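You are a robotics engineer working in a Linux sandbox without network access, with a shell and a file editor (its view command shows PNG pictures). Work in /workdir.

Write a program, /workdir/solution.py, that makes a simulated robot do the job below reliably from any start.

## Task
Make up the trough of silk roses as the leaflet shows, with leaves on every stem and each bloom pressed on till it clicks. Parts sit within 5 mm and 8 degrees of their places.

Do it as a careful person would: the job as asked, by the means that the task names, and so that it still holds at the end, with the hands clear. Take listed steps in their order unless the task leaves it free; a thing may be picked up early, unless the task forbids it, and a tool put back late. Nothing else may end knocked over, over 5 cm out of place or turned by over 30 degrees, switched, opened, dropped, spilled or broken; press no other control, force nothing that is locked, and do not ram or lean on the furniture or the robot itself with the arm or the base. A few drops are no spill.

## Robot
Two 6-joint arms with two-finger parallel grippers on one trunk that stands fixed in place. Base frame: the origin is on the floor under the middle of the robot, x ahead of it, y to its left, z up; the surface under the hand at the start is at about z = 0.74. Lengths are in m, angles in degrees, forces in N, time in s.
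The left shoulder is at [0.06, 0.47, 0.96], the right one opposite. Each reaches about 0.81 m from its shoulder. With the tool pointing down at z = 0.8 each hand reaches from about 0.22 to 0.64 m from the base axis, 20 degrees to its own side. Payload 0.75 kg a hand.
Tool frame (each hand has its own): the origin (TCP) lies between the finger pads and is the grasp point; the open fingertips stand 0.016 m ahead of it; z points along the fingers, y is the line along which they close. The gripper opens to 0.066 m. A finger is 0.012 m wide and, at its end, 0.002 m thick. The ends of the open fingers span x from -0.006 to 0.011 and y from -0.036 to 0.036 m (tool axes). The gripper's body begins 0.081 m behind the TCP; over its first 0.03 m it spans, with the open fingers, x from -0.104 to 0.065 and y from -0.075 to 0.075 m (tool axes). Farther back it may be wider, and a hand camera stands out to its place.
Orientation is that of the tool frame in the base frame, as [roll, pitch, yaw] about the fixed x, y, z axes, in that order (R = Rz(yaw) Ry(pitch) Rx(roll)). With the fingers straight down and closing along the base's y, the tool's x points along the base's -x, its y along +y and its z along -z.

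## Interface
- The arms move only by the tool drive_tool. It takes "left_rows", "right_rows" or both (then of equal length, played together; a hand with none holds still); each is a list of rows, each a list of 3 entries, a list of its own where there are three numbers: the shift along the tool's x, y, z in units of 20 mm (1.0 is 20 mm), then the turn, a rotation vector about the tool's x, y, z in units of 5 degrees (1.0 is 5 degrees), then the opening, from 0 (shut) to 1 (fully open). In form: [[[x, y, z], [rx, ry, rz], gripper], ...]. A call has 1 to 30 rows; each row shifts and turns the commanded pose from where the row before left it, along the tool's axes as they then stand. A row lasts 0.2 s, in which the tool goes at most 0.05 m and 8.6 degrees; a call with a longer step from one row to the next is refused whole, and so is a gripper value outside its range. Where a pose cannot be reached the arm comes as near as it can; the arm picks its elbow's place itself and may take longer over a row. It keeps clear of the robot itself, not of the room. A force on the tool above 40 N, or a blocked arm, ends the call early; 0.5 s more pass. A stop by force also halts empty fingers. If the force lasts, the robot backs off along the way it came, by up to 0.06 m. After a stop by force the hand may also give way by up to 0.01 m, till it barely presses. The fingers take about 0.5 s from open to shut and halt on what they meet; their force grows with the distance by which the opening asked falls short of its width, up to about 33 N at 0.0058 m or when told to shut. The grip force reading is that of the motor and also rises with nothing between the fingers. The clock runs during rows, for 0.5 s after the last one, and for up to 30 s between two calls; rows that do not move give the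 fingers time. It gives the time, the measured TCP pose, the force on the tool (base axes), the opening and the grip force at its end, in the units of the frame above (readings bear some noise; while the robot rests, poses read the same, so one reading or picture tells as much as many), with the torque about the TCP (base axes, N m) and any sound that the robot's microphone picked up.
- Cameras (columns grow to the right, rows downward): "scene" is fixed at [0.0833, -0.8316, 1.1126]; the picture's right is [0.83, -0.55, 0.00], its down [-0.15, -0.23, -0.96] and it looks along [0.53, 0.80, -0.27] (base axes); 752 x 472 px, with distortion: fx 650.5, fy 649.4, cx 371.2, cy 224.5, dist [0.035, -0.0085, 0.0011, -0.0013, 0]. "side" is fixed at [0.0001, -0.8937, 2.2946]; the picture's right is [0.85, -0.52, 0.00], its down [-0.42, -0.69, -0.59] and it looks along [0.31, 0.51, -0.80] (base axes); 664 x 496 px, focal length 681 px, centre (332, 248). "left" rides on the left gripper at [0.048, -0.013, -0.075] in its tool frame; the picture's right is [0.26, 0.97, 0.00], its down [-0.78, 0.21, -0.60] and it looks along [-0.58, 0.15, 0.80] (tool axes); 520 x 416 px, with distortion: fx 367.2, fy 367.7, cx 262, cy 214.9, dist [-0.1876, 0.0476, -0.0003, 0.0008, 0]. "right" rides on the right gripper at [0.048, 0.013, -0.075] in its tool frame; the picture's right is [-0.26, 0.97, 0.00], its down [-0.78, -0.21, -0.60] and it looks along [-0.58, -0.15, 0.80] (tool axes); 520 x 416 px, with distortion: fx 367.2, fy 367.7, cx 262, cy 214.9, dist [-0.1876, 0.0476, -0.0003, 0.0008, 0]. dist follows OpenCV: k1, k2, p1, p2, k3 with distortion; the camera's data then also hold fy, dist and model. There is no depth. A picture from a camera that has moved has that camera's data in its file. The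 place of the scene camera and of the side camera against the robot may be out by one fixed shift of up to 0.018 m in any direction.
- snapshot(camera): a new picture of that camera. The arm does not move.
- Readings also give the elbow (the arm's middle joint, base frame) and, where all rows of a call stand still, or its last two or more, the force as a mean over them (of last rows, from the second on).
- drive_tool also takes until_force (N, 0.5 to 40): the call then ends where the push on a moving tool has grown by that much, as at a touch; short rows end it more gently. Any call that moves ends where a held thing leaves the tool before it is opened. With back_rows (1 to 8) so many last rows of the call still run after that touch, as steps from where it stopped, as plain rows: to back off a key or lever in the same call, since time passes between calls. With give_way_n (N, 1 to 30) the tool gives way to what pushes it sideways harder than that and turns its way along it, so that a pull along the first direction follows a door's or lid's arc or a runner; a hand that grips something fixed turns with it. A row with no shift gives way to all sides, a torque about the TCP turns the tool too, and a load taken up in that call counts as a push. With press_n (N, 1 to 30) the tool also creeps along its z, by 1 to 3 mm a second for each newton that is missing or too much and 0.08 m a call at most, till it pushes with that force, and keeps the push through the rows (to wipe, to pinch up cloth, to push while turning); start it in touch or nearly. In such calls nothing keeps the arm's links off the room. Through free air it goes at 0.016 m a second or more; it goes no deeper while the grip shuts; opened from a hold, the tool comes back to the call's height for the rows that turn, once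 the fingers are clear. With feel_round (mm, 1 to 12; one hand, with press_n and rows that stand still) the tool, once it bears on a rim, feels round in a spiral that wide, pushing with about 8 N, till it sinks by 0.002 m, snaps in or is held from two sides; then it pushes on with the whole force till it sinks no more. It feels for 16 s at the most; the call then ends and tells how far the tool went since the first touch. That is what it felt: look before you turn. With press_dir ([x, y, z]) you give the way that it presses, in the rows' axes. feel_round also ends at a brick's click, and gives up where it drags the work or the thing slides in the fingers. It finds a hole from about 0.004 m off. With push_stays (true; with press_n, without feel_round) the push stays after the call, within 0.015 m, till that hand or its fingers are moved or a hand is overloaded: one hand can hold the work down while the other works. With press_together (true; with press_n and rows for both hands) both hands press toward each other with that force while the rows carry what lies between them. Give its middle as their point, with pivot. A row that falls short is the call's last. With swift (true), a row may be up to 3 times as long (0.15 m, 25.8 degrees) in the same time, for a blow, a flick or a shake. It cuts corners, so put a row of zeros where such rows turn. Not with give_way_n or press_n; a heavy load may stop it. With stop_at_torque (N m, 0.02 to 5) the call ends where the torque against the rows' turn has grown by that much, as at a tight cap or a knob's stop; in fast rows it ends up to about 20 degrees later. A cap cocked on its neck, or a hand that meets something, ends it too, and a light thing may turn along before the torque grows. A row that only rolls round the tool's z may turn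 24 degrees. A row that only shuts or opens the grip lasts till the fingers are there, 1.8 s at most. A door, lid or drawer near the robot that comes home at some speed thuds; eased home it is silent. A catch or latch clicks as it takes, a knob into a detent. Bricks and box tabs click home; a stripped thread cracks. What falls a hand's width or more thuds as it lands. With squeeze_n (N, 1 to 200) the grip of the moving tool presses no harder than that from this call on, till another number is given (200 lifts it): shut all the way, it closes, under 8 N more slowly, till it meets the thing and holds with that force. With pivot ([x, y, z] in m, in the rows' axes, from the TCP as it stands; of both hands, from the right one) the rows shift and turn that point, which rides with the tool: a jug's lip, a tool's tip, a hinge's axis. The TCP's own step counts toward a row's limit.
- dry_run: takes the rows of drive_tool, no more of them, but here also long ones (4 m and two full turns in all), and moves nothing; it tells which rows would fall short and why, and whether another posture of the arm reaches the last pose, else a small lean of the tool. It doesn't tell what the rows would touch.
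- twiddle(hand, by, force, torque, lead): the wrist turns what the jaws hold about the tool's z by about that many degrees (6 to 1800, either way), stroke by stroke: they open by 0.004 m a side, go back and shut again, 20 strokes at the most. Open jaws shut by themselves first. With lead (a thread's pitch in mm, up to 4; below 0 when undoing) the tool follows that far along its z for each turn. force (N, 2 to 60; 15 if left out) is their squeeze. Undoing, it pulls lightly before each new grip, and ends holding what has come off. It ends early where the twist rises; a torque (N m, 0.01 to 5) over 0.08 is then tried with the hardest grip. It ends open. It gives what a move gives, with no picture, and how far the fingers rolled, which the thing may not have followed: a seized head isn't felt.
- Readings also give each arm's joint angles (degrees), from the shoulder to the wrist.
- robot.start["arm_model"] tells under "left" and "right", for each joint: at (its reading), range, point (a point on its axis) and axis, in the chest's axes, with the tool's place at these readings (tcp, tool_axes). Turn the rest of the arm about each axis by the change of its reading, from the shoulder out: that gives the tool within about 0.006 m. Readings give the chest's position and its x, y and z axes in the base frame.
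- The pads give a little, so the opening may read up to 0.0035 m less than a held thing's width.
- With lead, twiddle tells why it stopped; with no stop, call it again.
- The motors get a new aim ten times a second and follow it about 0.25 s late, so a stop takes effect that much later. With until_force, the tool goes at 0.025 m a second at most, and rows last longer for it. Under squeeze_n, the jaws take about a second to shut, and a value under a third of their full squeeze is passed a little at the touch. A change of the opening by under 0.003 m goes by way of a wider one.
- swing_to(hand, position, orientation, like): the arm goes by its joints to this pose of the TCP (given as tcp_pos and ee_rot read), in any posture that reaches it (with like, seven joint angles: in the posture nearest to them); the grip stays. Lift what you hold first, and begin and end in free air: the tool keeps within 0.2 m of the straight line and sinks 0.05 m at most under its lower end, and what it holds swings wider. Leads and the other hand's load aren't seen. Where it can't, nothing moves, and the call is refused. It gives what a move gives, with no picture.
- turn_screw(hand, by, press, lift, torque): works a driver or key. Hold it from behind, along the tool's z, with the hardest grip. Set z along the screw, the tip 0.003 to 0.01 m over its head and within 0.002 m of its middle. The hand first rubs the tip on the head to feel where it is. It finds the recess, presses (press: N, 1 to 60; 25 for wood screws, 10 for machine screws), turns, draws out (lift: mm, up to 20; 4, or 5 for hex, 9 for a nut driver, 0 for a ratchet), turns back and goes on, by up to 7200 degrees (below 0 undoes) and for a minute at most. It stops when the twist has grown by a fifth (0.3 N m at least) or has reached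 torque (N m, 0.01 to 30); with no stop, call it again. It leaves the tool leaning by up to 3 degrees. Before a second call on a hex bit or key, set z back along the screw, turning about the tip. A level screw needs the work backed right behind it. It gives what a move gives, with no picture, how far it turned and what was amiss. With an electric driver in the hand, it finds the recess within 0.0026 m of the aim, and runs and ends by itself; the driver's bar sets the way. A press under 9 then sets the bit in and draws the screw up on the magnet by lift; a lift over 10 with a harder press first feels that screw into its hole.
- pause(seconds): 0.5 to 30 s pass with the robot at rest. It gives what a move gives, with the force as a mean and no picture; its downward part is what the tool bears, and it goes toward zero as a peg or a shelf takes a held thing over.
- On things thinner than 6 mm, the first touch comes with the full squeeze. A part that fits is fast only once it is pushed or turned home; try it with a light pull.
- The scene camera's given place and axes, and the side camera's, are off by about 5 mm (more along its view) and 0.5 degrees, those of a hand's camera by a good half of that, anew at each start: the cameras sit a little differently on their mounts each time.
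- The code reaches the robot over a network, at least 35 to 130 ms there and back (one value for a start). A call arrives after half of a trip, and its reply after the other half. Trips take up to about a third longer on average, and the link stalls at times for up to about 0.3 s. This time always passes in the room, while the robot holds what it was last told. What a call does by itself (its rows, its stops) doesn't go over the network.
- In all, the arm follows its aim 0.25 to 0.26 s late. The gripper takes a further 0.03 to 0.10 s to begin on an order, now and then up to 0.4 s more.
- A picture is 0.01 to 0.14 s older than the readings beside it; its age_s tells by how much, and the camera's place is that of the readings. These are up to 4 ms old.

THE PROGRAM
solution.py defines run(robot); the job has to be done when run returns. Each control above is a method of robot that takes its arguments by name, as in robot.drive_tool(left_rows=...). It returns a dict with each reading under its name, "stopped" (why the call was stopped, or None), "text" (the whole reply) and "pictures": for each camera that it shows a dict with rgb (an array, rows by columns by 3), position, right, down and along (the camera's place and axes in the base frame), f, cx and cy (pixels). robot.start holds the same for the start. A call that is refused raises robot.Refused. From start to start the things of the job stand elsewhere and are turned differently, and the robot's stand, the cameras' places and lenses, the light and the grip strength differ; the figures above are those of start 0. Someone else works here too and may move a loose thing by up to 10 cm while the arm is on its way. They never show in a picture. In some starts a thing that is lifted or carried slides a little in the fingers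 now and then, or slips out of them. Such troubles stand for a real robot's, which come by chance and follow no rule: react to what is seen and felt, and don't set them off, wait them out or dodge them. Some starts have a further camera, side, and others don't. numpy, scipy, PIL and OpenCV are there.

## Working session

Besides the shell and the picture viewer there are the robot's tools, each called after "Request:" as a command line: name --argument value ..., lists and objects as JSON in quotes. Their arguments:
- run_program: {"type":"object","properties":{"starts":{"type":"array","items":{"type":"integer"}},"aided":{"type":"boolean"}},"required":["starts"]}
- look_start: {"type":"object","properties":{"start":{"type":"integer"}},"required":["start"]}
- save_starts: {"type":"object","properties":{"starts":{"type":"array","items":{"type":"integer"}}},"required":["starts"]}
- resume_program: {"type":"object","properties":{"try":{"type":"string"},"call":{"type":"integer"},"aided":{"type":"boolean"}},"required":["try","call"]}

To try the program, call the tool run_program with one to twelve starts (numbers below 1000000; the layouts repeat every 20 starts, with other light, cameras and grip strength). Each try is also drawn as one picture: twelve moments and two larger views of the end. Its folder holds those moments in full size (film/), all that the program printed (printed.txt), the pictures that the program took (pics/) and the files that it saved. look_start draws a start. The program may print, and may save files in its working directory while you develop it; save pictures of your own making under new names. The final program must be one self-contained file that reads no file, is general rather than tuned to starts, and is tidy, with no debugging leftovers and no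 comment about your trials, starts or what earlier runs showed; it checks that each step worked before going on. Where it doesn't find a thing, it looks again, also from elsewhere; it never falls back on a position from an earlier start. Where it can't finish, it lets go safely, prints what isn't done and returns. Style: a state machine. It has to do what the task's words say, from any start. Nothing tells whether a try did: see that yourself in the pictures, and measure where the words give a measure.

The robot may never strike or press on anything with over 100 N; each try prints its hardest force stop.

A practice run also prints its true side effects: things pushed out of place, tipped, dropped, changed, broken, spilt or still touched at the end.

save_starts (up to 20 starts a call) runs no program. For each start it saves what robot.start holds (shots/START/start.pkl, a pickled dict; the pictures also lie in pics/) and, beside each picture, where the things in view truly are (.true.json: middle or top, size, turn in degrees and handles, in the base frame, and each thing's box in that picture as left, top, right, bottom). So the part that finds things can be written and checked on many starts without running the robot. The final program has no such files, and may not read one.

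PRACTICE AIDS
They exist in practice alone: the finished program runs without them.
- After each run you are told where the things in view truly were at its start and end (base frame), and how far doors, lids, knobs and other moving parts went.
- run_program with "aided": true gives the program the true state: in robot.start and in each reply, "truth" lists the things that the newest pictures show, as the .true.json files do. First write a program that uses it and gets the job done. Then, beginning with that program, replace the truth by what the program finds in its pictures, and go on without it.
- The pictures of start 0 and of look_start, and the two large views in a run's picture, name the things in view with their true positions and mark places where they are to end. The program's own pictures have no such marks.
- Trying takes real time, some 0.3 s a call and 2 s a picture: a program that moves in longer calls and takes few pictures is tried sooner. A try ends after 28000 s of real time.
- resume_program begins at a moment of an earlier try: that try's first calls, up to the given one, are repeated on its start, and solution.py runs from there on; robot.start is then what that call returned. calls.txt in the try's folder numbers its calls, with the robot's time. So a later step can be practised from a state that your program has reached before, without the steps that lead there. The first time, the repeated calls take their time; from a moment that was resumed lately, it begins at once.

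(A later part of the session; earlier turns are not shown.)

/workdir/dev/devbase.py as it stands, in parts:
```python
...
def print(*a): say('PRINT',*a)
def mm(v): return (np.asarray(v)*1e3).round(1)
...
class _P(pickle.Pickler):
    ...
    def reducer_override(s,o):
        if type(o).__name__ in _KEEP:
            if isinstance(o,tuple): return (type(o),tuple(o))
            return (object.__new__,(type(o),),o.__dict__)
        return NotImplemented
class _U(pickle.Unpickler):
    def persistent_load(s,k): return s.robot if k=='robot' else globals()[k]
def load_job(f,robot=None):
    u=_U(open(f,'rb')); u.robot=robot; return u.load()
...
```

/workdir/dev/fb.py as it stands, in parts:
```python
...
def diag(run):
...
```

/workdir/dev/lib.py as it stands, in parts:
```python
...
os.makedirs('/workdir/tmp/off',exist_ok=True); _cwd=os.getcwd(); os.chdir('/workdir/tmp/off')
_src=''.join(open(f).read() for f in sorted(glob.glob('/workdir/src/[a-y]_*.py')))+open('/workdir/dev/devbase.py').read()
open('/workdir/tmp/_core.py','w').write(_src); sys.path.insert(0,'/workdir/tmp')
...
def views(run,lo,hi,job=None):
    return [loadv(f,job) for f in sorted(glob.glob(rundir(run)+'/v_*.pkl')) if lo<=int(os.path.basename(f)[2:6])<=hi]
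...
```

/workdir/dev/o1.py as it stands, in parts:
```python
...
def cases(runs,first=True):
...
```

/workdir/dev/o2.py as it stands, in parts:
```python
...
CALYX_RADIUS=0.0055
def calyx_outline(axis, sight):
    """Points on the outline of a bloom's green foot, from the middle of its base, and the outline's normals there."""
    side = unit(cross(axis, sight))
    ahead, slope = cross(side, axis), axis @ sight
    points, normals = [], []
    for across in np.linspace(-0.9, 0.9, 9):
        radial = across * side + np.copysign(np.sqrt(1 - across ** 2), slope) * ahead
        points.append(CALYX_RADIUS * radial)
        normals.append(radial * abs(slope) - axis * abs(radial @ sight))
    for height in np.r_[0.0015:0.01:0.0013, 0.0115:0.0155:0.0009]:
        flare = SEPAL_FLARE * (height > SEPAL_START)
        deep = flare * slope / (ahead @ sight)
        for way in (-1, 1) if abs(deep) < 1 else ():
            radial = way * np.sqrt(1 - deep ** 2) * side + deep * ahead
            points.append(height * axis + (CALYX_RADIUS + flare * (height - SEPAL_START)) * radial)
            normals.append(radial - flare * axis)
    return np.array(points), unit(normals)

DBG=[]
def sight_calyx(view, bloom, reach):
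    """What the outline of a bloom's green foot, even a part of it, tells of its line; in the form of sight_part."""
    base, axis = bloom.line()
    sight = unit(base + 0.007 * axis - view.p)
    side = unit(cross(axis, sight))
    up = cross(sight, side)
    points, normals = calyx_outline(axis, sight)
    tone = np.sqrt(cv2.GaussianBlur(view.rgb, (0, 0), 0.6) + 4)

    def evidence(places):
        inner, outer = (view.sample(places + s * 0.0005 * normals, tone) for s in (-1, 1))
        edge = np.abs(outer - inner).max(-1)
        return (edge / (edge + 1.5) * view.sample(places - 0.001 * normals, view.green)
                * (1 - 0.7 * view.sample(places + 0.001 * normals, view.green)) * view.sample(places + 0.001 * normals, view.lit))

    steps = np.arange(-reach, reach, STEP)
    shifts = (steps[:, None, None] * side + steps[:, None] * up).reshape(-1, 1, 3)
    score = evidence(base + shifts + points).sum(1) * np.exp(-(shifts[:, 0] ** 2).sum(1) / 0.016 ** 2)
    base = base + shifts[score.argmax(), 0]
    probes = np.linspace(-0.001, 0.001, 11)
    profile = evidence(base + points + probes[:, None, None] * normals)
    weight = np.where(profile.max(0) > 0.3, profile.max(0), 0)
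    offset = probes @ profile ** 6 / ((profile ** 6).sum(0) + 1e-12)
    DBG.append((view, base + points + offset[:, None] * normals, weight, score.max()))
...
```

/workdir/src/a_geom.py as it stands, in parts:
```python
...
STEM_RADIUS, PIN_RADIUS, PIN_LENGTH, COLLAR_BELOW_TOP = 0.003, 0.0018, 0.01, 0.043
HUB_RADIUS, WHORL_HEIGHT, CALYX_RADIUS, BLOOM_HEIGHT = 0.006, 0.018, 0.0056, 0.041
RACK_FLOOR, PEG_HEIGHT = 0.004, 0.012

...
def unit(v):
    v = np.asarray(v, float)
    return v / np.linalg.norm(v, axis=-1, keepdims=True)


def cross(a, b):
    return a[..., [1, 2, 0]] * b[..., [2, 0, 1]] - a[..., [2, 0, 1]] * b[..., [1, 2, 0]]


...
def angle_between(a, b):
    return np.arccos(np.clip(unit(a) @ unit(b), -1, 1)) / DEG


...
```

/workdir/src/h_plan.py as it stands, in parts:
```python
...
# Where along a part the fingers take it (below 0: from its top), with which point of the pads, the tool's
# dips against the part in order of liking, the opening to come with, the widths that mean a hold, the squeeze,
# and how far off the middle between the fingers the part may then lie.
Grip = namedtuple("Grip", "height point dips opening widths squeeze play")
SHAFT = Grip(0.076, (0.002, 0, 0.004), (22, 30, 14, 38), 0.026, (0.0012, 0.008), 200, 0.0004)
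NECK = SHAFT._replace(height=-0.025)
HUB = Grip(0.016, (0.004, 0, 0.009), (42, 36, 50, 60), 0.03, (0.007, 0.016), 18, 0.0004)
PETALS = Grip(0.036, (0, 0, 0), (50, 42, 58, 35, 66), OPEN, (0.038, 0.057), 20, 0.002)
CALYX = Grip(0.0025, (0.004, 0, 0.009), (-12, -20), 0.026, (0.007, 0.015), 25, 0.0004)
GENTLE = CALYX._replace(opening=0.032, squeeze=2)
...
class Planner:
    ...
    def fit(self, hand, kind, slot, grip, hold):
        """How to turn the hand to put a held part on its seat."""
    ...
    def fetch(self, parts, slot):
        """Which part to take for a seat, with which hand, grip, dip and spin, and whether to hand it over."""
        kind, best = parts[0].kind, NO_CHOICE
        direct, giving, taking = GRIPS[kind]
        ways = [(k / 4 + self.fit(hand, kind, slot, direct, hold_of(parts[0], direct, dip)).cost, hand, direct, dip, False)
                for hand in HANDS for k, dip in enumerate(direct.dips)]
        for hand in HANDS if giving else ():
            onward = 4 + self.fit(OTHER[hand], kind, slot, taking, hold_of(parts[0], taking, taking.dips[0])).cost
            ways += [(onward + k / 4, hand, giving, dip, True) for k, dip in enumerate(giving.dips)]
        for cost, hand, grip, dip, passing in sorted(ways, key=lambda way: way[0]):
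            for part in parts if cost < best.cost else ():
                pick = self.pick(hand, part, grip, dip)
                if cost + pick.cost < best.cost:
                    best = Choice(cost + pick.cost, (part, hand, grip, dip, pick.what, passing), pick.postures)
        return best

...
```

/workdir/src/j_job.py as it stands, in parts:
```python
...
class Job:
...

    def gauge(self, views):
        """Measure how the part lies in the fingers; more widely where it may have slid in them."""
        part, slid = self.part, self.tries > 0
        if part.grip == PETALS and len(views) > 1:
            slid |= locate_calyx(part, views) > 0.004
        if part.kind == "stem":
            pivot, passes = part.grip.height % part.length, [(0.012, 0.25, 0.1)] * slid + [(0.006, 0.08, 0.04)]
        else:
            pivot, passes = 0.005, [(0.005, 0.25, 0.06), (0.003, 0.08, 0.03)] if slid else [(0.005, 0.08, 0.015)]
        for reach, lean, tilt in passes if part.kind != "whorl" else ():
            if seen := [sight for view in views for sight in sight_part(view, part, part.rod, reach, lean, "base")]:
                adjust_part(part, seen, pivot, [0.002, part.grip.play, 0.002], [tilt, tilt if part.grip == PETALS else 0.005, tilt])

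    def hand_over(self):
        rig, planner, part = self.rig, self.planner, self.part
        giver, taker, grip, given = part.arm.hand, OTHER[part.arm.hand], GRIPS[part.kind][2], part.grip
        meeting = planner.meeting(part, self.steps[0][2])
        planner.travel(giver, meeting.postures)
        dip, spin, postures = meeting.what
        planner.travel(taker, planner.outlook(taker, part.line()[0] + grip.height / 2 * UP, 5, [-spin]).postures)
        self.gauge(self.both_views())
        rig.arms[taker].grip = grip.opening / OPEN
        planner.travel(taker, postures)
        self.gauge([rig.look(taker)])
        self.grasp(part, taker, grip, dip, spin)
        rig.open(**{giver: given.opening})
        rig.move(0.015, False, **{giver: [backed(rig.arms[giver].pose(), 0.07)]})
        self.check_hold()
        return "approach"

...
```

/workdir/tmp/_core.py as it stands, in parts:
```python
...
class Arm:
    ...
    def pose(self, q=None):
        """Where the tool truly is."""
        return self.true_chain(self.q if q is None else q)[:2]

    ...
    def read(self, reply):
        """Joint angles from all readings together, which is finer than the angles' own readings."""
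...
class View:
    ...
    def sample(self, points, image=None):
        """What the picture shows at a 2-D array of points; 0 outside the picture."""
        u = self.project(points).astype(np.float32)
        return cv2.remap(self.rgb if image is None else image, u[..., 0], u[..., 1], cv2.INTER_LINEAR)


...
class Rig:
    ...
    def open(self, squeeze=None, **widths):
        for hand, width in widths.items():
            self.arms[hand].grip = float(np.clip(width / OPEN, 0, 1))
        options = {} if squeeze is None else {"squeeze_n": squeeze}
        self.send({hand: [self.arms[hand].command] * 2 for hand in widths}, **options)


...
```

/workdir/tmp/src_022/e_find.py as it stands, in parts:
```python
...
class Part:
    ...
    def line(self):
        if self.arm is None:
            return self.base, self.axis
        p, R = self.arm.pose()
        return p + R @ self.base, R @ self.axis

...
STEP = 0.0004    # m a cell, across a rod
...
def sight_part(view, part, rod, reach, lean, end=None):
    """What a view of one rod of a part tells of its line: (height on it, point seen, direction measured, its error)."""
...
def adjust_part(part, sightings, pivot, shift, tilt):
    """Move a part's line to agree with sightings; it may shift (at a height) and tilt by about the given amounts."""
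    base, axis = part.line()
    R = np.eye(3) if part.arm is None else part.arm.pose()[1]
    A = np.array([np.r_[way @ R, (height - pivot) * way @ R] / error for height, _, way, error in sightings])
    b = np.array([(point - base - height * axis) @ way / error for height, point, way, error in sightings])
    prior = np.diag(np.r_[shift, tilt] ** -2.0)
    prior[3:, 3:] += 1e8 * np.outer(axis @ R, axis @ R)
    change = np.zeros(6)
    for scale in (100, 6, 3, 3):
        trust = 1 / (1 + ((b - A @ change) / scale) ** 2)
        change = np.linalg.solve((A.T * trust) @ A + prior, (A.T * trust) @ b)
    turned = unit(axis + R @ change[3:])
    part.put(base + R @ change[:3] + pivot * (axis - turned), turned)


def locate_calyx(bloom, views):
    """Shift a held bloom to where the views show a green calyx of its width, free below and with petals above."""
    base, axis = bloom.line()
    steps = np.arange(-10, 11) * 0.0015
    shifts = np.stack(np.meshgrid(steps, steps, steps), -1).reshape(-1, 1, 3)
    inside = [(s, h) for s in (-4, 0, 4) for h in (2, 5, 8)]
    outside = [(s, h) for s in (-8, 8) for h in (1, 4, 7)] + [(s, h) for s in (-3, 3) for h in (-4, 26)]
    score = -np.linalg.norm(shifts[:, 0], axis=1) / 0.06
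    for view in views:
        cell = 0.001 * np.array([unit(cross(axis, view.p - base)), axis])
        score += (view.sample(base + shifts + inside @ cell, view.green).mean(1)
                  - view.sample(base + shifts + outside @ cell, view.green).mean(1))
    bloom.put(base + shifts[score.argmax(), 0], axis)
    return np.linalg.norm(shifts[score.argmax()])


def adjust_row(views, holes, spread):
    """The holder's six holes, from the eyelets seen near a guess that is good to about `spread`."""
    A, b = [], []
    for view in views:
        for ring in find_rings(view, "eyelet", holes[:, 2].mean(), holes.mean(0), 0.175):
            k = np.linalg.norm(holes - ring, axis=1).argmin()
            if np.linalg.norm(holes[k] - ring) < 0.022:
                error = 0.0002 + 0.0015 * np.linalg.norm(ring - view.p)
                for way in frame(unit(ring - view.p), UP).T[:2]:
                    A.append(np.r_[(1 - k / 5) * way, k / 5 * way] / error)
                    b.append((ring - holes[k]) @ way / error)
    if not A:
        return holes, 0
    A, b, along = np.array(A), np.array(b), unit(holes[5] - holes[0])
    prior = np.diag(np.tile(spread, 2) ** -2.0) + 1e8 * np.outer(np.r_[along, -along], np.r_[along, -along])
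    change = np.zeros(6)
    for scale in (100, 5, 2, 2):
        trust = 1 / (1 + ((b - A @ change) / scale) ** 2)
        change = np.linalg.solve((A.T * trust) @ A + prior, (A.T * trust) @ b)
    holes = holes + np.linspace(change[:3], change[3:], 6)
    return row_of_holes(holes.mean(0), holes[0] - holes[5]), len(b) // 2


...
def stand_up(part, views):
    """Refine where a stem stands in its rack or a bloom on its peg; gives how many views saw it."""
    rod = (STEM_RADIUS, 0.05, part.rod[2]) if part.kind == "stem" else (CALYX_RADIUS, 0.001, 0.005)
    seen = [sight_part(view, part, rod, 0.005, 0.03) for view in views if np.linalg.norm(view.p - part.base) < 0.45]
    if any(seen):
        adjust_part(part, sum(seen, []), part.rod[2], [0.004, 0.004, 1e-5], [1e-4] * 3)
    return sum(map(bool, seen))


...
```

View /workdir/tmp/a.png

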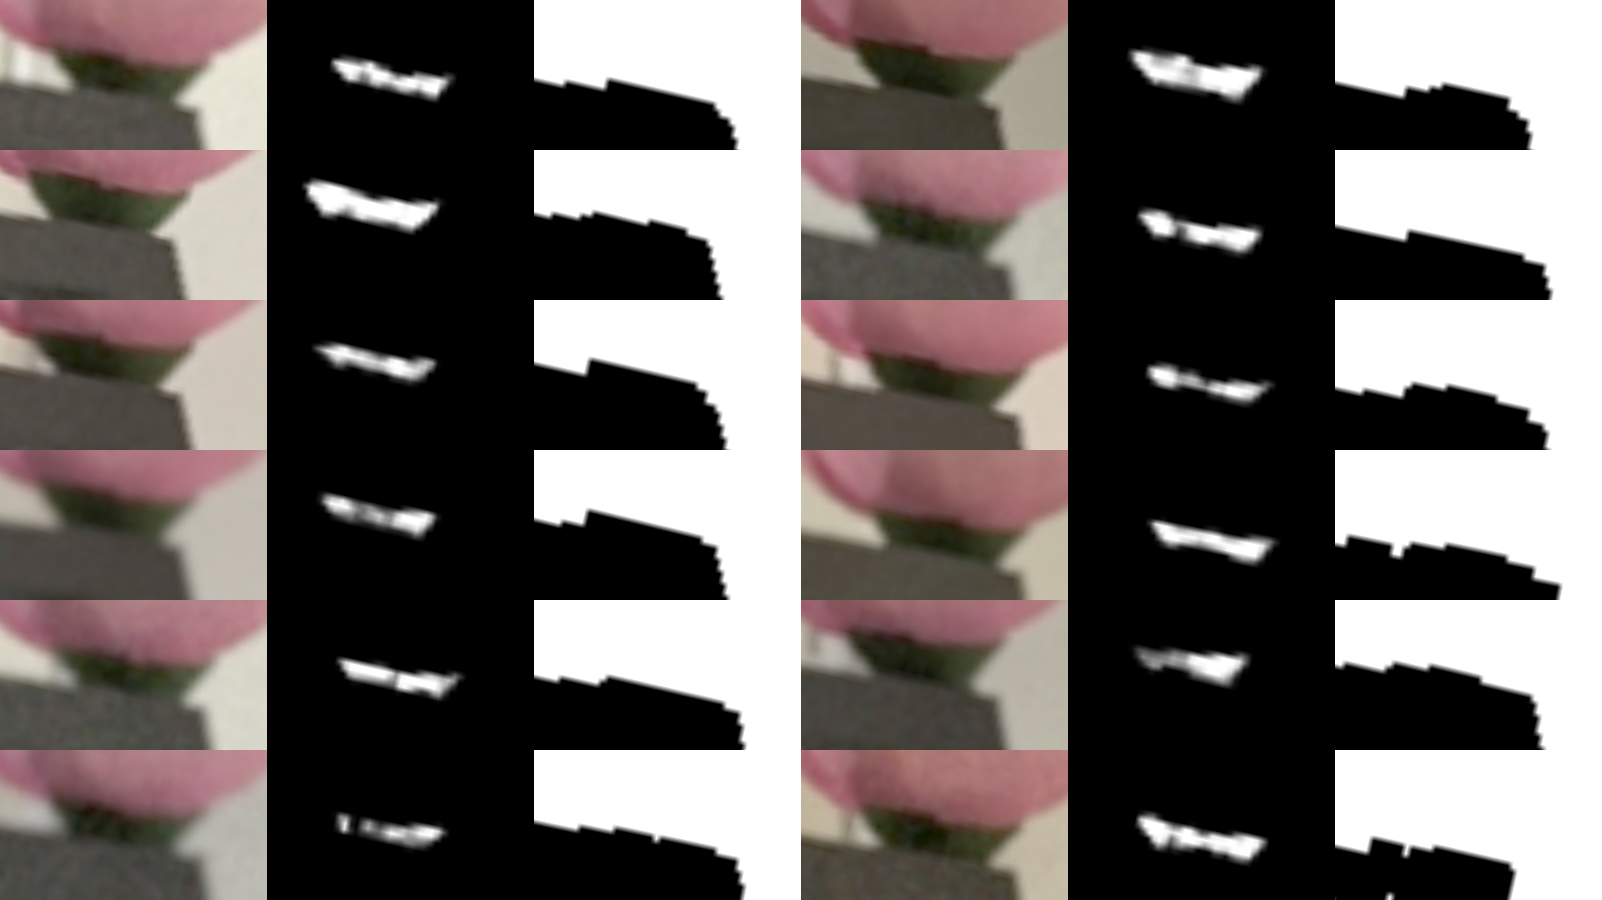

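```bash
cd /workdir/dev; python - <<'E'
s=open('o2.py').read()
a=s.index("    tone = np.sqrt"); b=s.index("    steps = np.arange(-reach")
s=s[:a]+'''    tone, green = np.sqrt(cv2.GaussianBlur(view.rgb, (0, 0), 0.6).max(2)), cv2.dilate(view.green, np.ones((5, 5)))

    def evidence(places):
        inner, outer, beyond = (view.sample(places + s * normals, tone) for s in (-0.0005, 0.0005, 0.001))
        edge = np.maximum(outer - inner, 0)
        return (edge / (edge + 1.5) * np.clip(beyond - 8, 0, 1) * view.sample(places - 0.001 * normals, green)
                * (1 - 0.7 * view.sample(places + 0.001 * normals, view.green)))

'''+s[b:]
open('o2.py','w').write(s)
E
python o2.py 024 2; cp ../tmp/a.png ../tmp/b.png; python o2.py 024 01 | cut -c1-150
```

```text
118 2 ok   new-old [-0.6  0.3 -1.6] new-prior [ 0.  -0.1 -0.1] tilt 0.7 [(7.4, -3.1, 12.8), (5.4, 4.2, 9.3)] 0.21
119 2 ok   new-old [-0.  -0.1 -0.5] new-prior [ 0.7 -0.3  0.5] tilt 2.1 [(11.2, 1.9, 2.7), (5.5, 2.0, 7.7)] 0.17
121 2 FAIL new-old [-2.3 -0.3 -0.8] new-prior [-0.3 -0.1 -1.7] tilt 4.0 [(5.1, 0.0, 17.2), (5.1, -5.2, 12.2)] 0.16
124 2 ok   new-old [ 0.2  0.2 -1.2] new-prior [0.6 0.  0.3] tilt 0.9 [(5.4, -0.0, 17.2), (5.0, 1.0, 8.2)] 0.15
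127 2 ok   new-old [-1.2 -0.5 -0.5] new-prior [-0.1 -0.3 -1.6] tilt 3.2 [(8.0, 2.2, 3.5), (4.0, -1.3, 14.0)] 0.15
128 2 ok   new-old [ 0.2  0.3 -1.9] new-prior [ 0.8 -0.1  0.6] tilt 2.2 [(6.4, -0.0, 17.2), (4.3, -3.4, 12.7)] 0.15
129 2 FAIL new-old [-2.2 -0.5 -1.3] new-prior [-0.4 -0.6 -1.3] tilt 3.1 [(7.6, -0.6, 8.2), (4.2, -3.5, 8.9)] 0.16
131 2 FAIL new-old [ 2.3  0.1 -0.8] new-prior [0.9 0.2 1.3] tilt 4.0 [(5.5, -0.0, 17.2), (4.3, -2.9, 12.8)] 0.16
132 2 ok   new-old [-0.3  0.2 -1.4] new-prior [ 0.2 -0.1  0.4] tilt 0.4 [(5.8, -0.0, 17.2), (4.1, 0.8, 8.5)] 0.15
134 2 ok   new-old [-1.6  0.1 -1.3] new-prior [-0.9 -0.3 -0.5] tilt 2.4 [(5.0, 0.0, 17.2), (3.7, -0.7, 9.3)] 0.15
135 2 ok   new-old [-0.2  0.2 -0.9] new-prior [-0.   0.2 -0.6] tilt 0.0 [(5.1, -0.0, 17.2), (2.5, -3.0, 15.2)] 0.14
137 2 ok   new-old [ 0.2  0.2 -1.9] new-prior [ 1.2  0.  -0.1] tilt 3.0 [(5.5, 0.0, 17.2), (4.7, -3.6, 12.5)] 0.15
118 0 ok   new-old [-0.8  0.6 -1.7] new-prior [ 0.4 -0.3 -0.7] tilt 0.6 [(6.6, -0.0, 17.2), (5.7, -3.9, 10.4)] 0.19
118 1 ok   new-old [-0.3  0.2 -1.4] new-prior [ 0.7 -0.   0.1] tilt 1.4 [(6.2, -0.0, 17.2), (5.2, -3.9, 10.9)] 0.12
119 0 ok   new-old [ 0.3 -0.1 -0.9] new-prior [ 0.3 -0.1  0.7] tilt 0.7 [(8.2, -0.7, 5.5), (6.6, 1.9, 6.8)] 0.14
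119 1 ok   new-old [ 0.7 -0.3  0.1] new-prior [ 0.  -0.4  1.4] tilt 1.1 [(11.7, -0.1, 2.8), (4.9, 0.6, 7.1)] 0.15
121 0 ok   new-old [ 0.5 -0.4  0.8] new-prior [-0.3 -0.   0.7] tilt 1.2 [(5.8, -0.0, 17.2), (7.8, -1.3, 6.1)] 0.15
121 1 ok   new-old [-1.   0.2 -0.5] new-prior [-0.6 -0.2 -0.1] tilt 3.1 [(6.0, -0.0, 17.2), (4.2, -5.5, 11.0)] 0.16
124 0 ok   new-old [-1.1  0.9 -2.7] new-prior [ 1.1 -0.5 -1.1] tilt 1.5 [(7.8, -2.9, 4.9), (4.7, -7.3, 11.1)] 0.16
124 1 ok   new-old [ 0.5  0.1 -0.6] new-prior [-1.3 -0.2  0.7] tilt 2.5 [(7.5, -3.1, 6.2), (5.9, -2.5, 6.9)] 0.16
127 0 ok   new-old [ 0.1 -0.7 -0.2] new-prior [ 0.3 -0.5  0.4] tilt 1.5 [(7.0, -7.4, 12.2), (7.1, -0.9, 6.5)] 0.15
127 1 ok   new-old [-0.5 -0.1  0.6] new-prior [-0.2 -0.1 -0.2] tilt 1.9 [(6.7, -8.6, 12.5), (6.0, -3.5, 7.3)] 0.16
128 0 ok   new-old [ 0.1  0.5 -2.6] new-prior [ 1.6  0.2 -0.4] tilt 2.5 [(5.4, -0.0, 17.2), (5.8, 0.5, 9.7)] 0.15
128 1 ok   new-old [ 0.2  0.4 -2.1] new-prior [1.1 0.1 0.3] tilt 2.3 [(5.9, -0.0, 17.2), (5.3, -2.3, 10.9)] 0.16
129 0 ok   new-old [-0.8  0.2 -1.4] new-prior [-0.2 -1.   1. ] tilt 1.6 [(7.7, -3.6, 8.2), (5.9, -2.1, 7.2)] 0.16
129 1 ok   new-old [-0.6 -0.5 -0.3] new-prior [ 0.1 -0.6 -0.6] tilt 4.0 [(6.1, -2.1, 13.0), (4.2, -2.8, 12.8)] 0.16
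131 0 ok   new-old [ 0.4 -0.  -2.1] new-prior [ 1.1  0.2 -0.6] tilt 2.9 [(6.0, -0.0, 17.2), (5.6, -2.5, 10.5)] 0.17
131 1 ok   new-old [ 0.4  0.3 -2.1] new-prior [1.3 0.2 0. ] tilt 4.8 [(5.8, -0.0, 17.2), (4.6, -5.7, 11.0)] 0.18
132 0 ok   new-old [-0.8  0.9 -2.5] new-prior [ 0.9 -0.3 -0. ] tilt 0.7 [(5.7, -0.0, 17.2), (5.5, -4.8, 10.6)] 0.21
132 1 ok   new-old [-0.7 -0.  -1.5] new-prior [-0.5 -0.5 -0.1] tilt 0.7 [(6.1, -0.0, 17.2), (6.6, -0.9, 7.0)] 0.18
134 0 ok   new-old [-0.3  0.6 -1.4] new-prior [ 0.3 -0.3  0.2] tilt 0.2 [(5.2, -0.0, 17.2), (4.9, -6.0, 11.0)] 0.18
134 1 ok   new-old [-1.5  0.3 -1.9] new-prior [ 0.2 -0.3 -0.3] tilt 1.6 [(5.5, -0.0, 17.2), (4.7, -5.1, 11.1)] 0.13
135 0 ok   new-old [-0.4  0.8 -2. ] new-prior [ 0.5 -0.2  0.5] tilt 0.9 [(5.1, -0.0, 17.2), (5.2, -4.8, 10.9)] 0.17
135 1 ok   new-old [-1.1  0.3 -1.8] new-prior [ 0.7  0.  -1. ] tilt 0.6 [(5.6, -0.0, 17.2), (3.9, -5.3, 11.6)] 0.15
137 0 ok   new-old [-0.2  0.1 -1.8] new-prior [ 1.4 -0.1 -0.6] tilt 3.8 [(10.0, -4.4, 2.9), (6.0, -0.3, 9.6)] 0.21
137 1 ok   new-old [ 1.4  0.5 -0.4] new-prior [-2.2  0.1  1.5] tilt 2.7 [(7.2, 3.6, 9.8), (6.9, 1.5, 6.6)] 0.14
```

View /workdir/tmp/b.png

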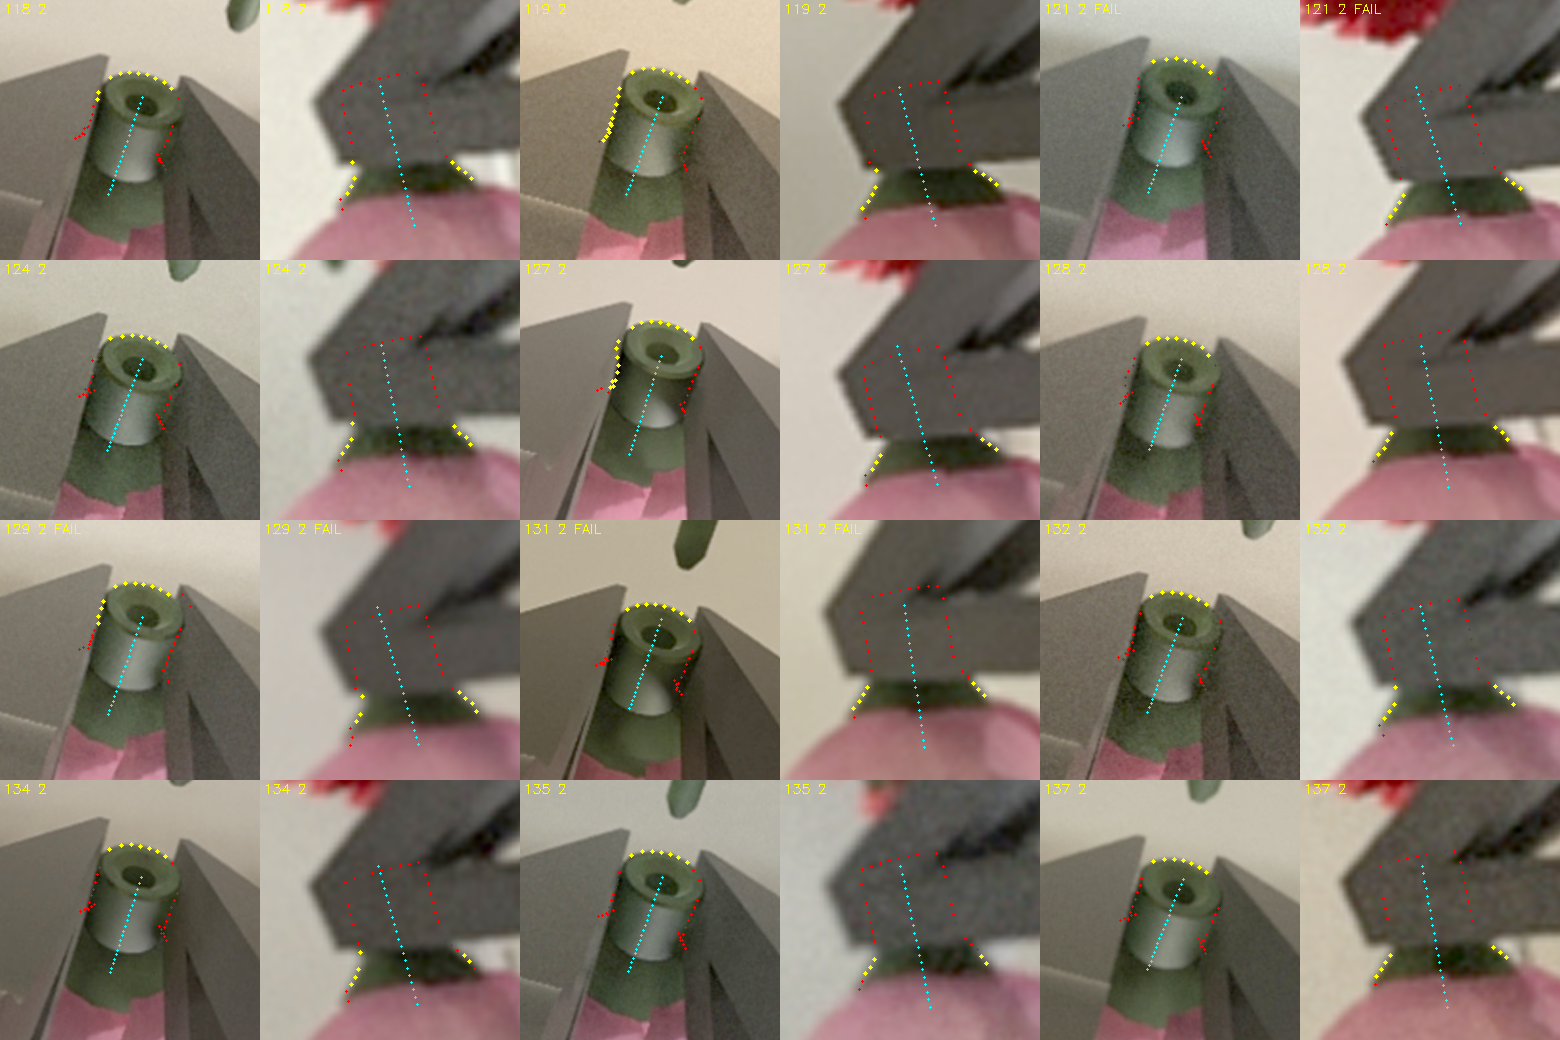

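```bash
cd /workdir; cp -r src tmp/src_024; python - <<'E'
s=open('src/e_find.py').read()
a=s.index("def locate_calyx"); b=s.index("def adjust_row")
s=s[:a]+'''def calyx_outline(axis, sight):
    """Points on the outline of a bloom's green foot, from the middle of its base, and the outline's normals there."""
    side = unit(cross(axis, sight))
    ahead, slope = cross(side, axis), axis @ sight
    points, normals = [], []
    for across in np.linspace(-0.9, 0.9, 9):
        radial = across * side + np.copysign(np.sqrt(1 - across ** 2), slope) * ahead
        points.append(CALYX_RADIUS * radial)
        normals.append(radial * abs(slope) - axis * abs(radial @ sight))
    for height in np.r_[0.0015:0.01:0.0013, 0.0115:0.0155:0.0009]:
        flare = SEPAL_FLARE * (height > CALYX_HEIGHT)
        deep = flare * slope / (ahead @ sight)
        for way in (-1, 1) if abs(deep) < 1 else ():
            radial = way * np.sqrt(1 - deep ** 2) * side + deep * ahead
            points.append(height * axis + (CALYX_RADIUS + flare * (height - CALYX_HEIGHT)) * radial)
            normals.append(radial - flare * axis)
    return np.array(points), unit(normals)


def sight_calyx(view, bloom, reach):
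    """What the outline of a bloom's green foot, or any part of it, tells of its line; in the form of sight_part."""
    base, axis = bloom.line()
    sight = unit(base + 0.007 * axis - view.p)
    side = unit(cross(axis, sight))
    up = cross(sight, side)
    points, normals = calyx_outline(axis, sight)
    tone, green = np.sqrt(cv2.GaussianBlur(view.rgb, (0, 0), 0.6).max(2)), cv2.dilate(view.green, np.ones((5, 5)))

    def evidence(places):
        inner, outer, beyond = (view.sample(places + s * normals, tone) for s in (-0.0005, 0.0005, 0.001))
        edge = np.maximum(outer - inner, 0)
        return (edge / (edge + 1.5) * np.clip(beyond - 8, 0, 1) * view.sample(places - 0.001 * normals, green)
                * (1 - 0.7 * view.sample(places + 0.001 * normals, view.green)))

    steps, probes = np.arange(-reach, reach, STEP), np.linspace(-0.001, 0.001, 11)
    shifts = (steps[:, None, None] * side + steps[:, None] * up).reshape(-1, 1, 3)
    score = evidence(base + shifts + points).sum(1) * np.exp(-(shifts[:, 0] ** 2).sum(1) / 0.016 ** 2)
    base = base + shifts[score.argmax(), 0]
    profile = evidence(base + points + probes[:, None, None] * normals)
    weight = np.where(profile.max(0) > 0.3, profile.max(0), 0)
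    if weight.sum() < 2.5:
        return []
    offsets, heights = probes @ profile ** 6 / ((profile ** 6).sum(0) + 1e-12), points @ axis
    middle = np.average(heights, weights=weight * (normals @ side) ** 2 + 1e-9)
    A = np.c_[normals @ side, normals @ side * (heights - middle), normals @ up] / 0.0005
    cov = np.linalg.inv((A.T * weight) @ A + np.diag(np.array([0.01, 0.3, 0.01]) ** -2))
    (aside, slant, rise), errors = cov @ (A.T * weight) @ offsets / 0.0005, np.sqrt(np.diag(cov))
    centre, half = base + middle * axis + aside * side + rise * up, min(errors[0] / errors[1], 0.008)
    return [(middle, centre, up, errors[2] + 0.001),
            *((middle + s, centre + s * (axis + slant * side), side, 1.4 * errors[0]) for s in (-half, half))]


'''+s[b:]
open('src/e_find.py','w').write(s)
s=open('src/a_geom.py').read()
s=s.replace("HUB_RADIUS, WHORL_HEIGHT, CALYX_RADIUS, BLOOM_HEIGHT = 0.006, 0.018, 0.0056, 0.041\n","HUB_RADIUS, WHORL_HEIGHT = 0.006, 0.018\nCALYX_RADIUS, CALYX_HEIGHT, SEPAL_FLARE, BLOOM_HEIGHT = 0.0055, 0.0103, 0.68, 0.041\n")
open('src/a_geom.py','w').write(s)
s=open('src/j_job.py').read()
a=s.index("    def gauge"); b=s.index("    def hand_over")
s=s[:a]+'''    def gauge(self, views):
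        """Measure how the part lies in the fingers; more widely where it may have slid in them."""
        part, slid = self.part, self.tries > 0
        if part.kind == "stem":
            for reach, lean, tilt in [(0.012, 0.25, 0.1)] * slid + [(0.006, 0.08, 0.04)]:
                seen = [sight_part(view, part, part.rod, reach, lean, "base") for view in views]
                adjust_part(part, sum(seen, []), part.grip.height % part.length, [0.002, 0.0004, 0.002], [tilt, 0.005, tilt])
        elif part.kind == "bloom":
            reach, play, tilt = (0.012, 0.003, 0.06) if part.grip == PETALS else (0.006, 0.0004, 0.01)
            for span in (reach, 0.004):
                seen = [sight_calyx(view, part, span) for view in views]
                adjust_part(part, sum(seen, []), 0.005, [0.003, play, 0.003], [tilt] * 3)

'''+s[b:]
open('src/j_job.py','w').write(s)
s=open('src/e_find.py').read()
s=s.replace('''by about the given amounts."""
    base, axis = part.line()
''','''by about the given amounts."""
    if not sightings:
        return
    base, axis = part.line()
''')
s=s.replace('''    if any(seen):
        adjust_part(part, sum(seen, []), part.rod[2], [0.004, 0.004, 1e-5], [1e-4] * 3)
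''','''    adjust_part(part, sum(seen, []), part.rod[2], [0.004, 0.004, 1e-5], [1e-4] * 3)
''')
open('src/e_find.py','w').write(s)
s=open('src/h_plan.py').read()
s=s.replace('''the widths that mean a hold, the squeeze,
# and how far off the middle between the fingers the part may then lie.
Grip = namedtuple("Grip", "height point dips opening widths squeeze play")''','''the widths that mean a hold, and the squeeze.
Grip = namedtuple("Grip", "height point dips opening widths squeeze")''')
s=s.replace("200, 0.0004)","200)").replace("18, 0.0004)","18)").replace("20, 0.002)","20)").replace("25, 0.0004)","25)")
s=s.replace("[(k / 4 + self.fit(hand, kind, slot, direct,","[(k / 3 + self.fit(hand, kind, slot, direct,")
open('src/h_plan.py','w').write(s)
s=open('dev/devbase.py').read()
s=s.replace("            if isinstance(o,tuple): return (type(o),tuple(o))\n","            if isinstance(o,tuple): return (type(o),tuple(o))\n")
s=s.replace("    def persistent_load(s,k): return s.robot if k=='robot' else globals()[k]","    def persistent_load(s,k): return s.robot if k=='robot' else (lambda *a: Grip(*a[:len(Grip._fields)])) if k=='Grip' else globals()[k]")
open('dev/devbase.py','w').write(s)
E
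grep -n "Grip(" src/h_plan.py; grep -n "play" src/[hj]*.py | grep -v "rig.play"
cat > dev/o4.py <<'E'
"""new gauge on every recorded situation (align and hand-over)"""
from o1 import *
import collections
S=collections.defaultdict(list)
for d,n0,n1,cur,k,ok in cases(sys.argv[1].split(','),False):
    old=load_job(f'{d}/s_{n1:04d}_press.pkl').part
    job=load_job(f'{d}/s_{n0:04d}_align.pkl'); p=job.part; V=views(d,n0+1,n1,job); arm=p.arm; arm.q=V[0].d['qs'][arm.hand]
    job.gauge(V); dh=arm.pose()[1]@(p.base-old.base); n=[bool(sight_calyx(v,p,.003)) for v in V]
    if k==0: S[cur[2],ok].append(np.hypot(*dh[:2])*1e3)
    if not all(n) or not ok: print(d[-3:],n0,cur[2],k,'ok  ' if ok else 'FAIL','new-old',mm(dh),'tilt',round(angle_between(p.axis,old.axis),1),n)
for k,v in sorted(S.items()): print(k,np.round(v,1))
E
cd dev; python o4.py 024
```

```text
6:SHAFT = Grip(0.076, (0.002, 0, 0.004), (22, 30, 14, 38), 0.026, (0.0012, 0.008), 200)
8:HUB = Grip(0.016, (0.004, 0, 0.009), (42, 36, 50, 60), 0.03, (0.007, 0.016), 18)
9:PETALS = Grip(0.036, (0, 0, 0), (50, 42, 58, 35, 66), OPEN, (0.038, 0.057), 20)
10:CALYX = Grip(0.0025, (0.004, 0, 0.009), (-12, -20), 0.026, (0.007, 0.015), 25)
src/h_plan.py:89:        """The line along which a stem is let go: between its foot and its place, as the holder has play in the trough."""
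src/j_job.py:233:            reach, play, tilt = (0.012, 0.003, 0.06) if part.grip == PETALS else (0.006, 0.0004, 0.01)
src/j_job.py:236:                adjust_part(part, sum(seen, []), 0.005, [0.003, play, 0.003], [tilt] * 3)
118 490 5 0 FAIL new-old [-7.1  3.3 -0.7] tilt 8.3 [True, True]
118 500 5 1 FAIL new-old [-6.7  2.9 -0.9] tilt 8.9 [True, True]
118 510 5 2 FAIL new-old [-6.   2.6 -0.6] tilt 8.2 [True, True]
118 518 5 3 FAIL new-old [-5.8  2.6 -0.7] tilt 8.5 [True, True]
118 533 5 4 FAIL new-old [-5.8  2.6 -0.5] tilt 8.1 [True, True]
118 544 5 5 FAIL new-old [-6.1  2.6 -0.6] tilt 8.3 [True, True]
118 552 5 6 FAIL new-old [-6.8  2.9 -0.4] tilt 8.5 [True, True]
118 562 5 7 FAIL new-old [-6.1  2.6 -0.5] tilt 7.9 [True, True]
119 508 5 0 FAIL new-old [ 0.7 -0.4 -2. ] tilt 3.2 [True, True]
121 606 2 0 FAIL new-old [-3.3 -0.5 -0.9] tilt 0.2 [True, True]
121 612 2 1 FAIL new-old [-3.6 -0.5 -1.3] tilt 0.1 [True, True]
121 618 2 2 FAIL new-old [-4.  -0.6 -1.7] tilt 0.2 [True, True]
121 624 2 3 FAIL new-old [-4.1 -0.7 -2.3] tilt 0.1 [True, True]
121 638 2 4 FAIL new-old [-4.4 -0.8 -2.3] tilt 0.1 [True, True]
121 649 2 5 FAIL new-old [-4.6 -0.9 -2.2] tilt 0.1 [True, True]
121 655 2 6 FAIL new-old [-4.9 -0.9 -2. ] tilt 0.9 [True, True]
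128 487 5 0 FAIL new-old [-3.6  1.6 -1.3] tilt 4.8 [True, True]
128 495 5 1 FAIL new-old [-5.6  2.5 -0.8] tilt 4.9 [True, True]
128 505 5 2 FAIL new-old [-5.5  2.4 -0.6] tilt 1.5 [True, True]
128 515 5 3 FAIL new-old [-6.2  2.5 -0.8] tilt 5.0 [True, True]
128 535 5 4 FAIL new-old [-5.9  2.4 -0.6] tilt 5.8 [True, True]
128 546 5 5 FAIL new-old [-6.1  2.4 -0.6] tilt 5.6 [True, True]
128 557 5 6 FAIL new-old [-0.4 -0.4 -0.8] tilt 6.1 [True, True]
128 571 5 7 FAIL new-old [-0.5 -0.2 -1. ] tilt 5.6 [True, True]
129 530 5 0 FAIL new-old [ 1.3 -0.8 -1. ] tilt 2.6 [True, True]
129 643 2 0 FAIL new-old [-3.  -0.8 -1.4] tilt 0.2 [True, True]
129 651 2 1 FAIL new-old [-4.6 -0.7 -2.5] tilt 0.3 [True, True]
129 658 2 2 FAIL new-old [-4.4 -0.9 -2.7] tilt 0.2 [True, True]
129 699 3 0 FAIL new-old [-0.   0.5  0. ] tilt 1.7 [True, True, True]
131 624 2 0 FAIL new-old [ 3.5  0.2 -0.4] tilt 0.2 [True, True]
131 632 2 1 FAIL new-old [ 3.7  0.1 -0.1] tilt 0.1 [True, True]
131 640 2 2 FAIL new-old [4.5 0.2 0.1] tilt 0.6 [True, True]
131 648 2 3 FAIL new-old [5.2 0.3 0.5] tilt 0.2 [True, True]
135 473 5 0 FAIL new-old [ 2.7 -1.4 -1.8] tilt 3.1 [True, True]
137 575 4 0 FAIL new-old [-0.1  0.6 -0. ] tilt 3.8 [True, True, True]
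('0', True) [0.8 0.1 0.3 1.1 0.5 0.7 1.3 1.2 0.9 0.7 0.7 0.9]
('1', True) [0.3 0.5 2.1 1.2 1.  0.9 1.9 1.7 0.5 2.  1.  2.3]
('2', False) [3.4 3.1 3.5]
('2', True) [0.8 0.6 0.5 2.3 0.9 0.5 2.2 0.3 1.1]
('3', False) [0.5]
('3', True) [0.1 1.7 0.9 0.3 0.2 0.2 0.3 1.3 0.2 0.5 0.3]
('4', False) [0.6]
('4', True) [0.1 0.3 0.3 0.2 0.1 0.2 0.  0.1 0.1 0.3 0.1]
('5', False) [7.8 0.8 3.9 1.5 3. ]
('5', True) [0.8 2.2 0.3 2.5 2.  1.3 1.1]
```

```bash
cd /workdir; ls runs/024_start119/s_06[5-9]*; grep -E "^6[6-9][0-9] |^7[0-2][0-9] " runs/024_start119/log.txt | cut -c1-200; sed -n 1,40p dev/x3.py
```

```text
runs/024_start119/s_0650_approach.pkl
runs/024_start119/s_0656_align.pkl
runs/024_start119/s_0663_press.pkl
runs/024_start119/s_0665_release.pkl
runs/024_start119/s_0673_choose.pkl
runs/024_start119/s_0673_verify.pkl
runs/024_start119/s_0677_straighten.pkl
runs/024_start119/s_0684_release.pkl
runs/024_start119/s_0692_choose.pkl
runs/024_start119/s_0692_verify.pkl
runs/024_start119/s_0698_straighten.pkl
663 press->release t=1226 cpu 0.0 w 0.0486 hold [-0.9 -0.6  0.2] dip 35.0  depth [-0.6 -1.9  9. ]
665 release->verify t=1236 cpu 0.1 
673 verify->choose t=1236 cpu 0.0 bloom 3 views 2 top off [-4.  -2.3 -0.1] foot [-0.   0.1] bias [0. 0.] true-est [ 0.8 -0.1 -0.7] tilt 2/1.5 | no truth
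673 choose->verify t=1236 cpu 0.0 
673 verify->straighten t=1244 cpu 0.5 bloom 0 views 2 top off [-1.5 -2.8 -0. ] foot [0.4 0. ] bias [0. 0.] true-est [-0.6  0.1 -0.8] tilt 2/1.6 | no truth
677 straighten->release t=1261 cpu 0.6 w 0.0112 hold [-0.6  0.  -0. ] dip -12.0 
684 release->verify t=1271 cpu 0.1 
692 verify->choose t=1271 cpu 0.0 bloom 0 views 2 top off [-0.2  1.1 -0. ] foot [ 0.2 -0.1] bias [0. 0.] true-est [-0.1  0.5 -0.8] tilt 0/0.6 | no truth
692 choose->verify t=1271 cpu 0.0 
692 verify->straighten t=1281 cpu 0.8 bloom 1 views 2 top off [ 4.6 -1.4 -0.1] foot [ 0.8 -0.1] bias [0. 0.] true-est [-0.4 -0.4 -0.7] tilt 2/1.5 | true-est [-0.9 -0.6  1.3] tilt 2/1.5
698 straighten->release t=1302 cpu 0.6 w 0.0114 hold [0.3 0.  0.4] dip -12.1 
705 release->verify t=1309 cpu 0.1 
711 verify->straighten t=1317 cpu 0.3 bloom 1 views 3 top off [ 4.4 -3.9 -0.1] foot [ 0.8 -0.5] bias [0. 0.] true-est [-0.3 -0.1 -0.7] tilt 2/1.9 | true-est [-0.7  0.1  1.3] tilt 2/1.9
715 straighten->release t=1332 cpu 0.3 w 0.0114 hold [-0.   0.   0.2] dip -11.9 
721 release->verify t=1338 cpu 0.1 
727 verify->straighten t=1346 cpu 0.3 bloom 1 views 3 top off [ 0.2 -3.3 -0. ] foot [ 0.2 -0.4] bias [-1.4  1.3] true-est [-0.2  0.6 -0.8] tilt 1/1.1 | true-est [-1.2  0.4  1.3] tilt 1/1.1
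RESUME='/workdir/runs/019_start100/s_0605_choose.pkl'
def all_truth(job):
    out={}
    for t in things(job):
        c=np.array(t['centre']); k=t['name'].split()[-1]
        if k=='whorl': s=int(round((.16-c[1])/.06)); out[s]=f"{(c[0]-.58)*1e3:.0f},{(c[1]-.16+.06*s)*1e3:.0f}"
        if k=='holder': out[9]=f"H{(c[0]-.58)*1e3:.0f},{(c[1]-.01)*1e3:.0f}"
    return ' '.join(f'{s}:{v}' for s,v in sorted(out.items()))
def experiment(job):
    rig,scene,pl=job.rig,job.scene,job.planner; rng=np.random.default_rng(0)
    for slot,variants in PLAN:
        job.steps=[INSPECTION[slot]]; job.views=[]; job.measure_rose()
        bloom,stem=scene.fitted('bloom',slot),scene.fitted('stem',slot); dip=-12
        ch={h:pl.pick(h,bloom,CALYX,dip) for h in HANDS}; hand=min(HANDS,key=lambda h:ch[h].cost); arm=rig.arms[hand]; spin=ch[hand].what
        arm.grip=CALYX.opening/OPEN; pl.travel(hand,ch[hand].posture)
        job.part,job.spin=bloom,spin; bloom.change_hands(arm,CALYX); keep=bloom.base,bloom.axis; bloom.base,bloom.axis=hold_of(bloom,CALYX,dip)
        job.watch([spin]); bloom.base,bloom.axis=keep; bloom.change_hands(None); job.part=None
        def measure(tag):
            job.views=job.both_views(); ok=job.rose_seen(); top=stem.base+stem.length*stem.axis
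            say(f'{tag} ok {ok} top-hole {mm(top-scene.holes[slot])[:2]} foot-hole {mm(stem.base-scene.holes[slot])[:2]} tilt {angle_between(stem.axis,UP):.2f} | {all_truth(job)}')
        def peek():
            V=job.both_views(); s2=Part('stem',stem.sort,stem.base); sight_rose(s2,scene.holes[slot],V,True); return f'{mm(s2.base+s2.length*s2.axis-scene.holes[slot])[:2]}'
        def handle(sq,off,mode):
            job.grasp(bloom,hand,CALYX._replace(squeeze=sq),dip,spin); w=arm.width
            pose=tool_for((bloom.base,bloom.axis),np.r_[stem.base[:2]+off,bloom.line()[0][2]],UP,spin)
            rig.settle(0.0004,**{hand:pose}); out=[f'sq {sq} off {mm(off)} {mode} held',peek()]
            if mode=='slow':
                for wd in np.arange(.009,.0165,.001): arm.grip=wd/OPEN; rows=arm.rows([arm.command]) if wd==.009 else rows+arm.rows([arm.command])
                rig.take(rig.robot.drive_tool(**{hand+'_rows':rows})); out+=[f'w{arm.width}',peek()]
            rig.open(**{hand:CALYX.opening}); bloom.change_hands(None); job.part=None; out+=['open',peek()]
            rig.robot.pause(seconds=4); out+=['4s',peek()]
            rig.move(0.012,False,**{hand:[backed(arm.pose())]}); out+=['back',peek()]; job.views=job.both_views(); job.rose_seen()
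            say(' '.join(out),all_truth(job))
        say('slot',slot,hand,'spin',spin); measure('start')
        for sq,off,mode in variants: handle(sq,np.array(off)*.001,mode)
        job.clear_hands()
V=[(2,(0,0),''),(25,(0,0),''),(2,(1,0),''),(2,(0,1),''),(2,(-1,0),''),(2,(0,-1),''),(25,(0,0),'slow'),(2,(2,2),''),(2,(0,0),'slow')]
PLAN=[(3,V),(1,V)]
Job.work=lambda job,state: experiment(job)
```

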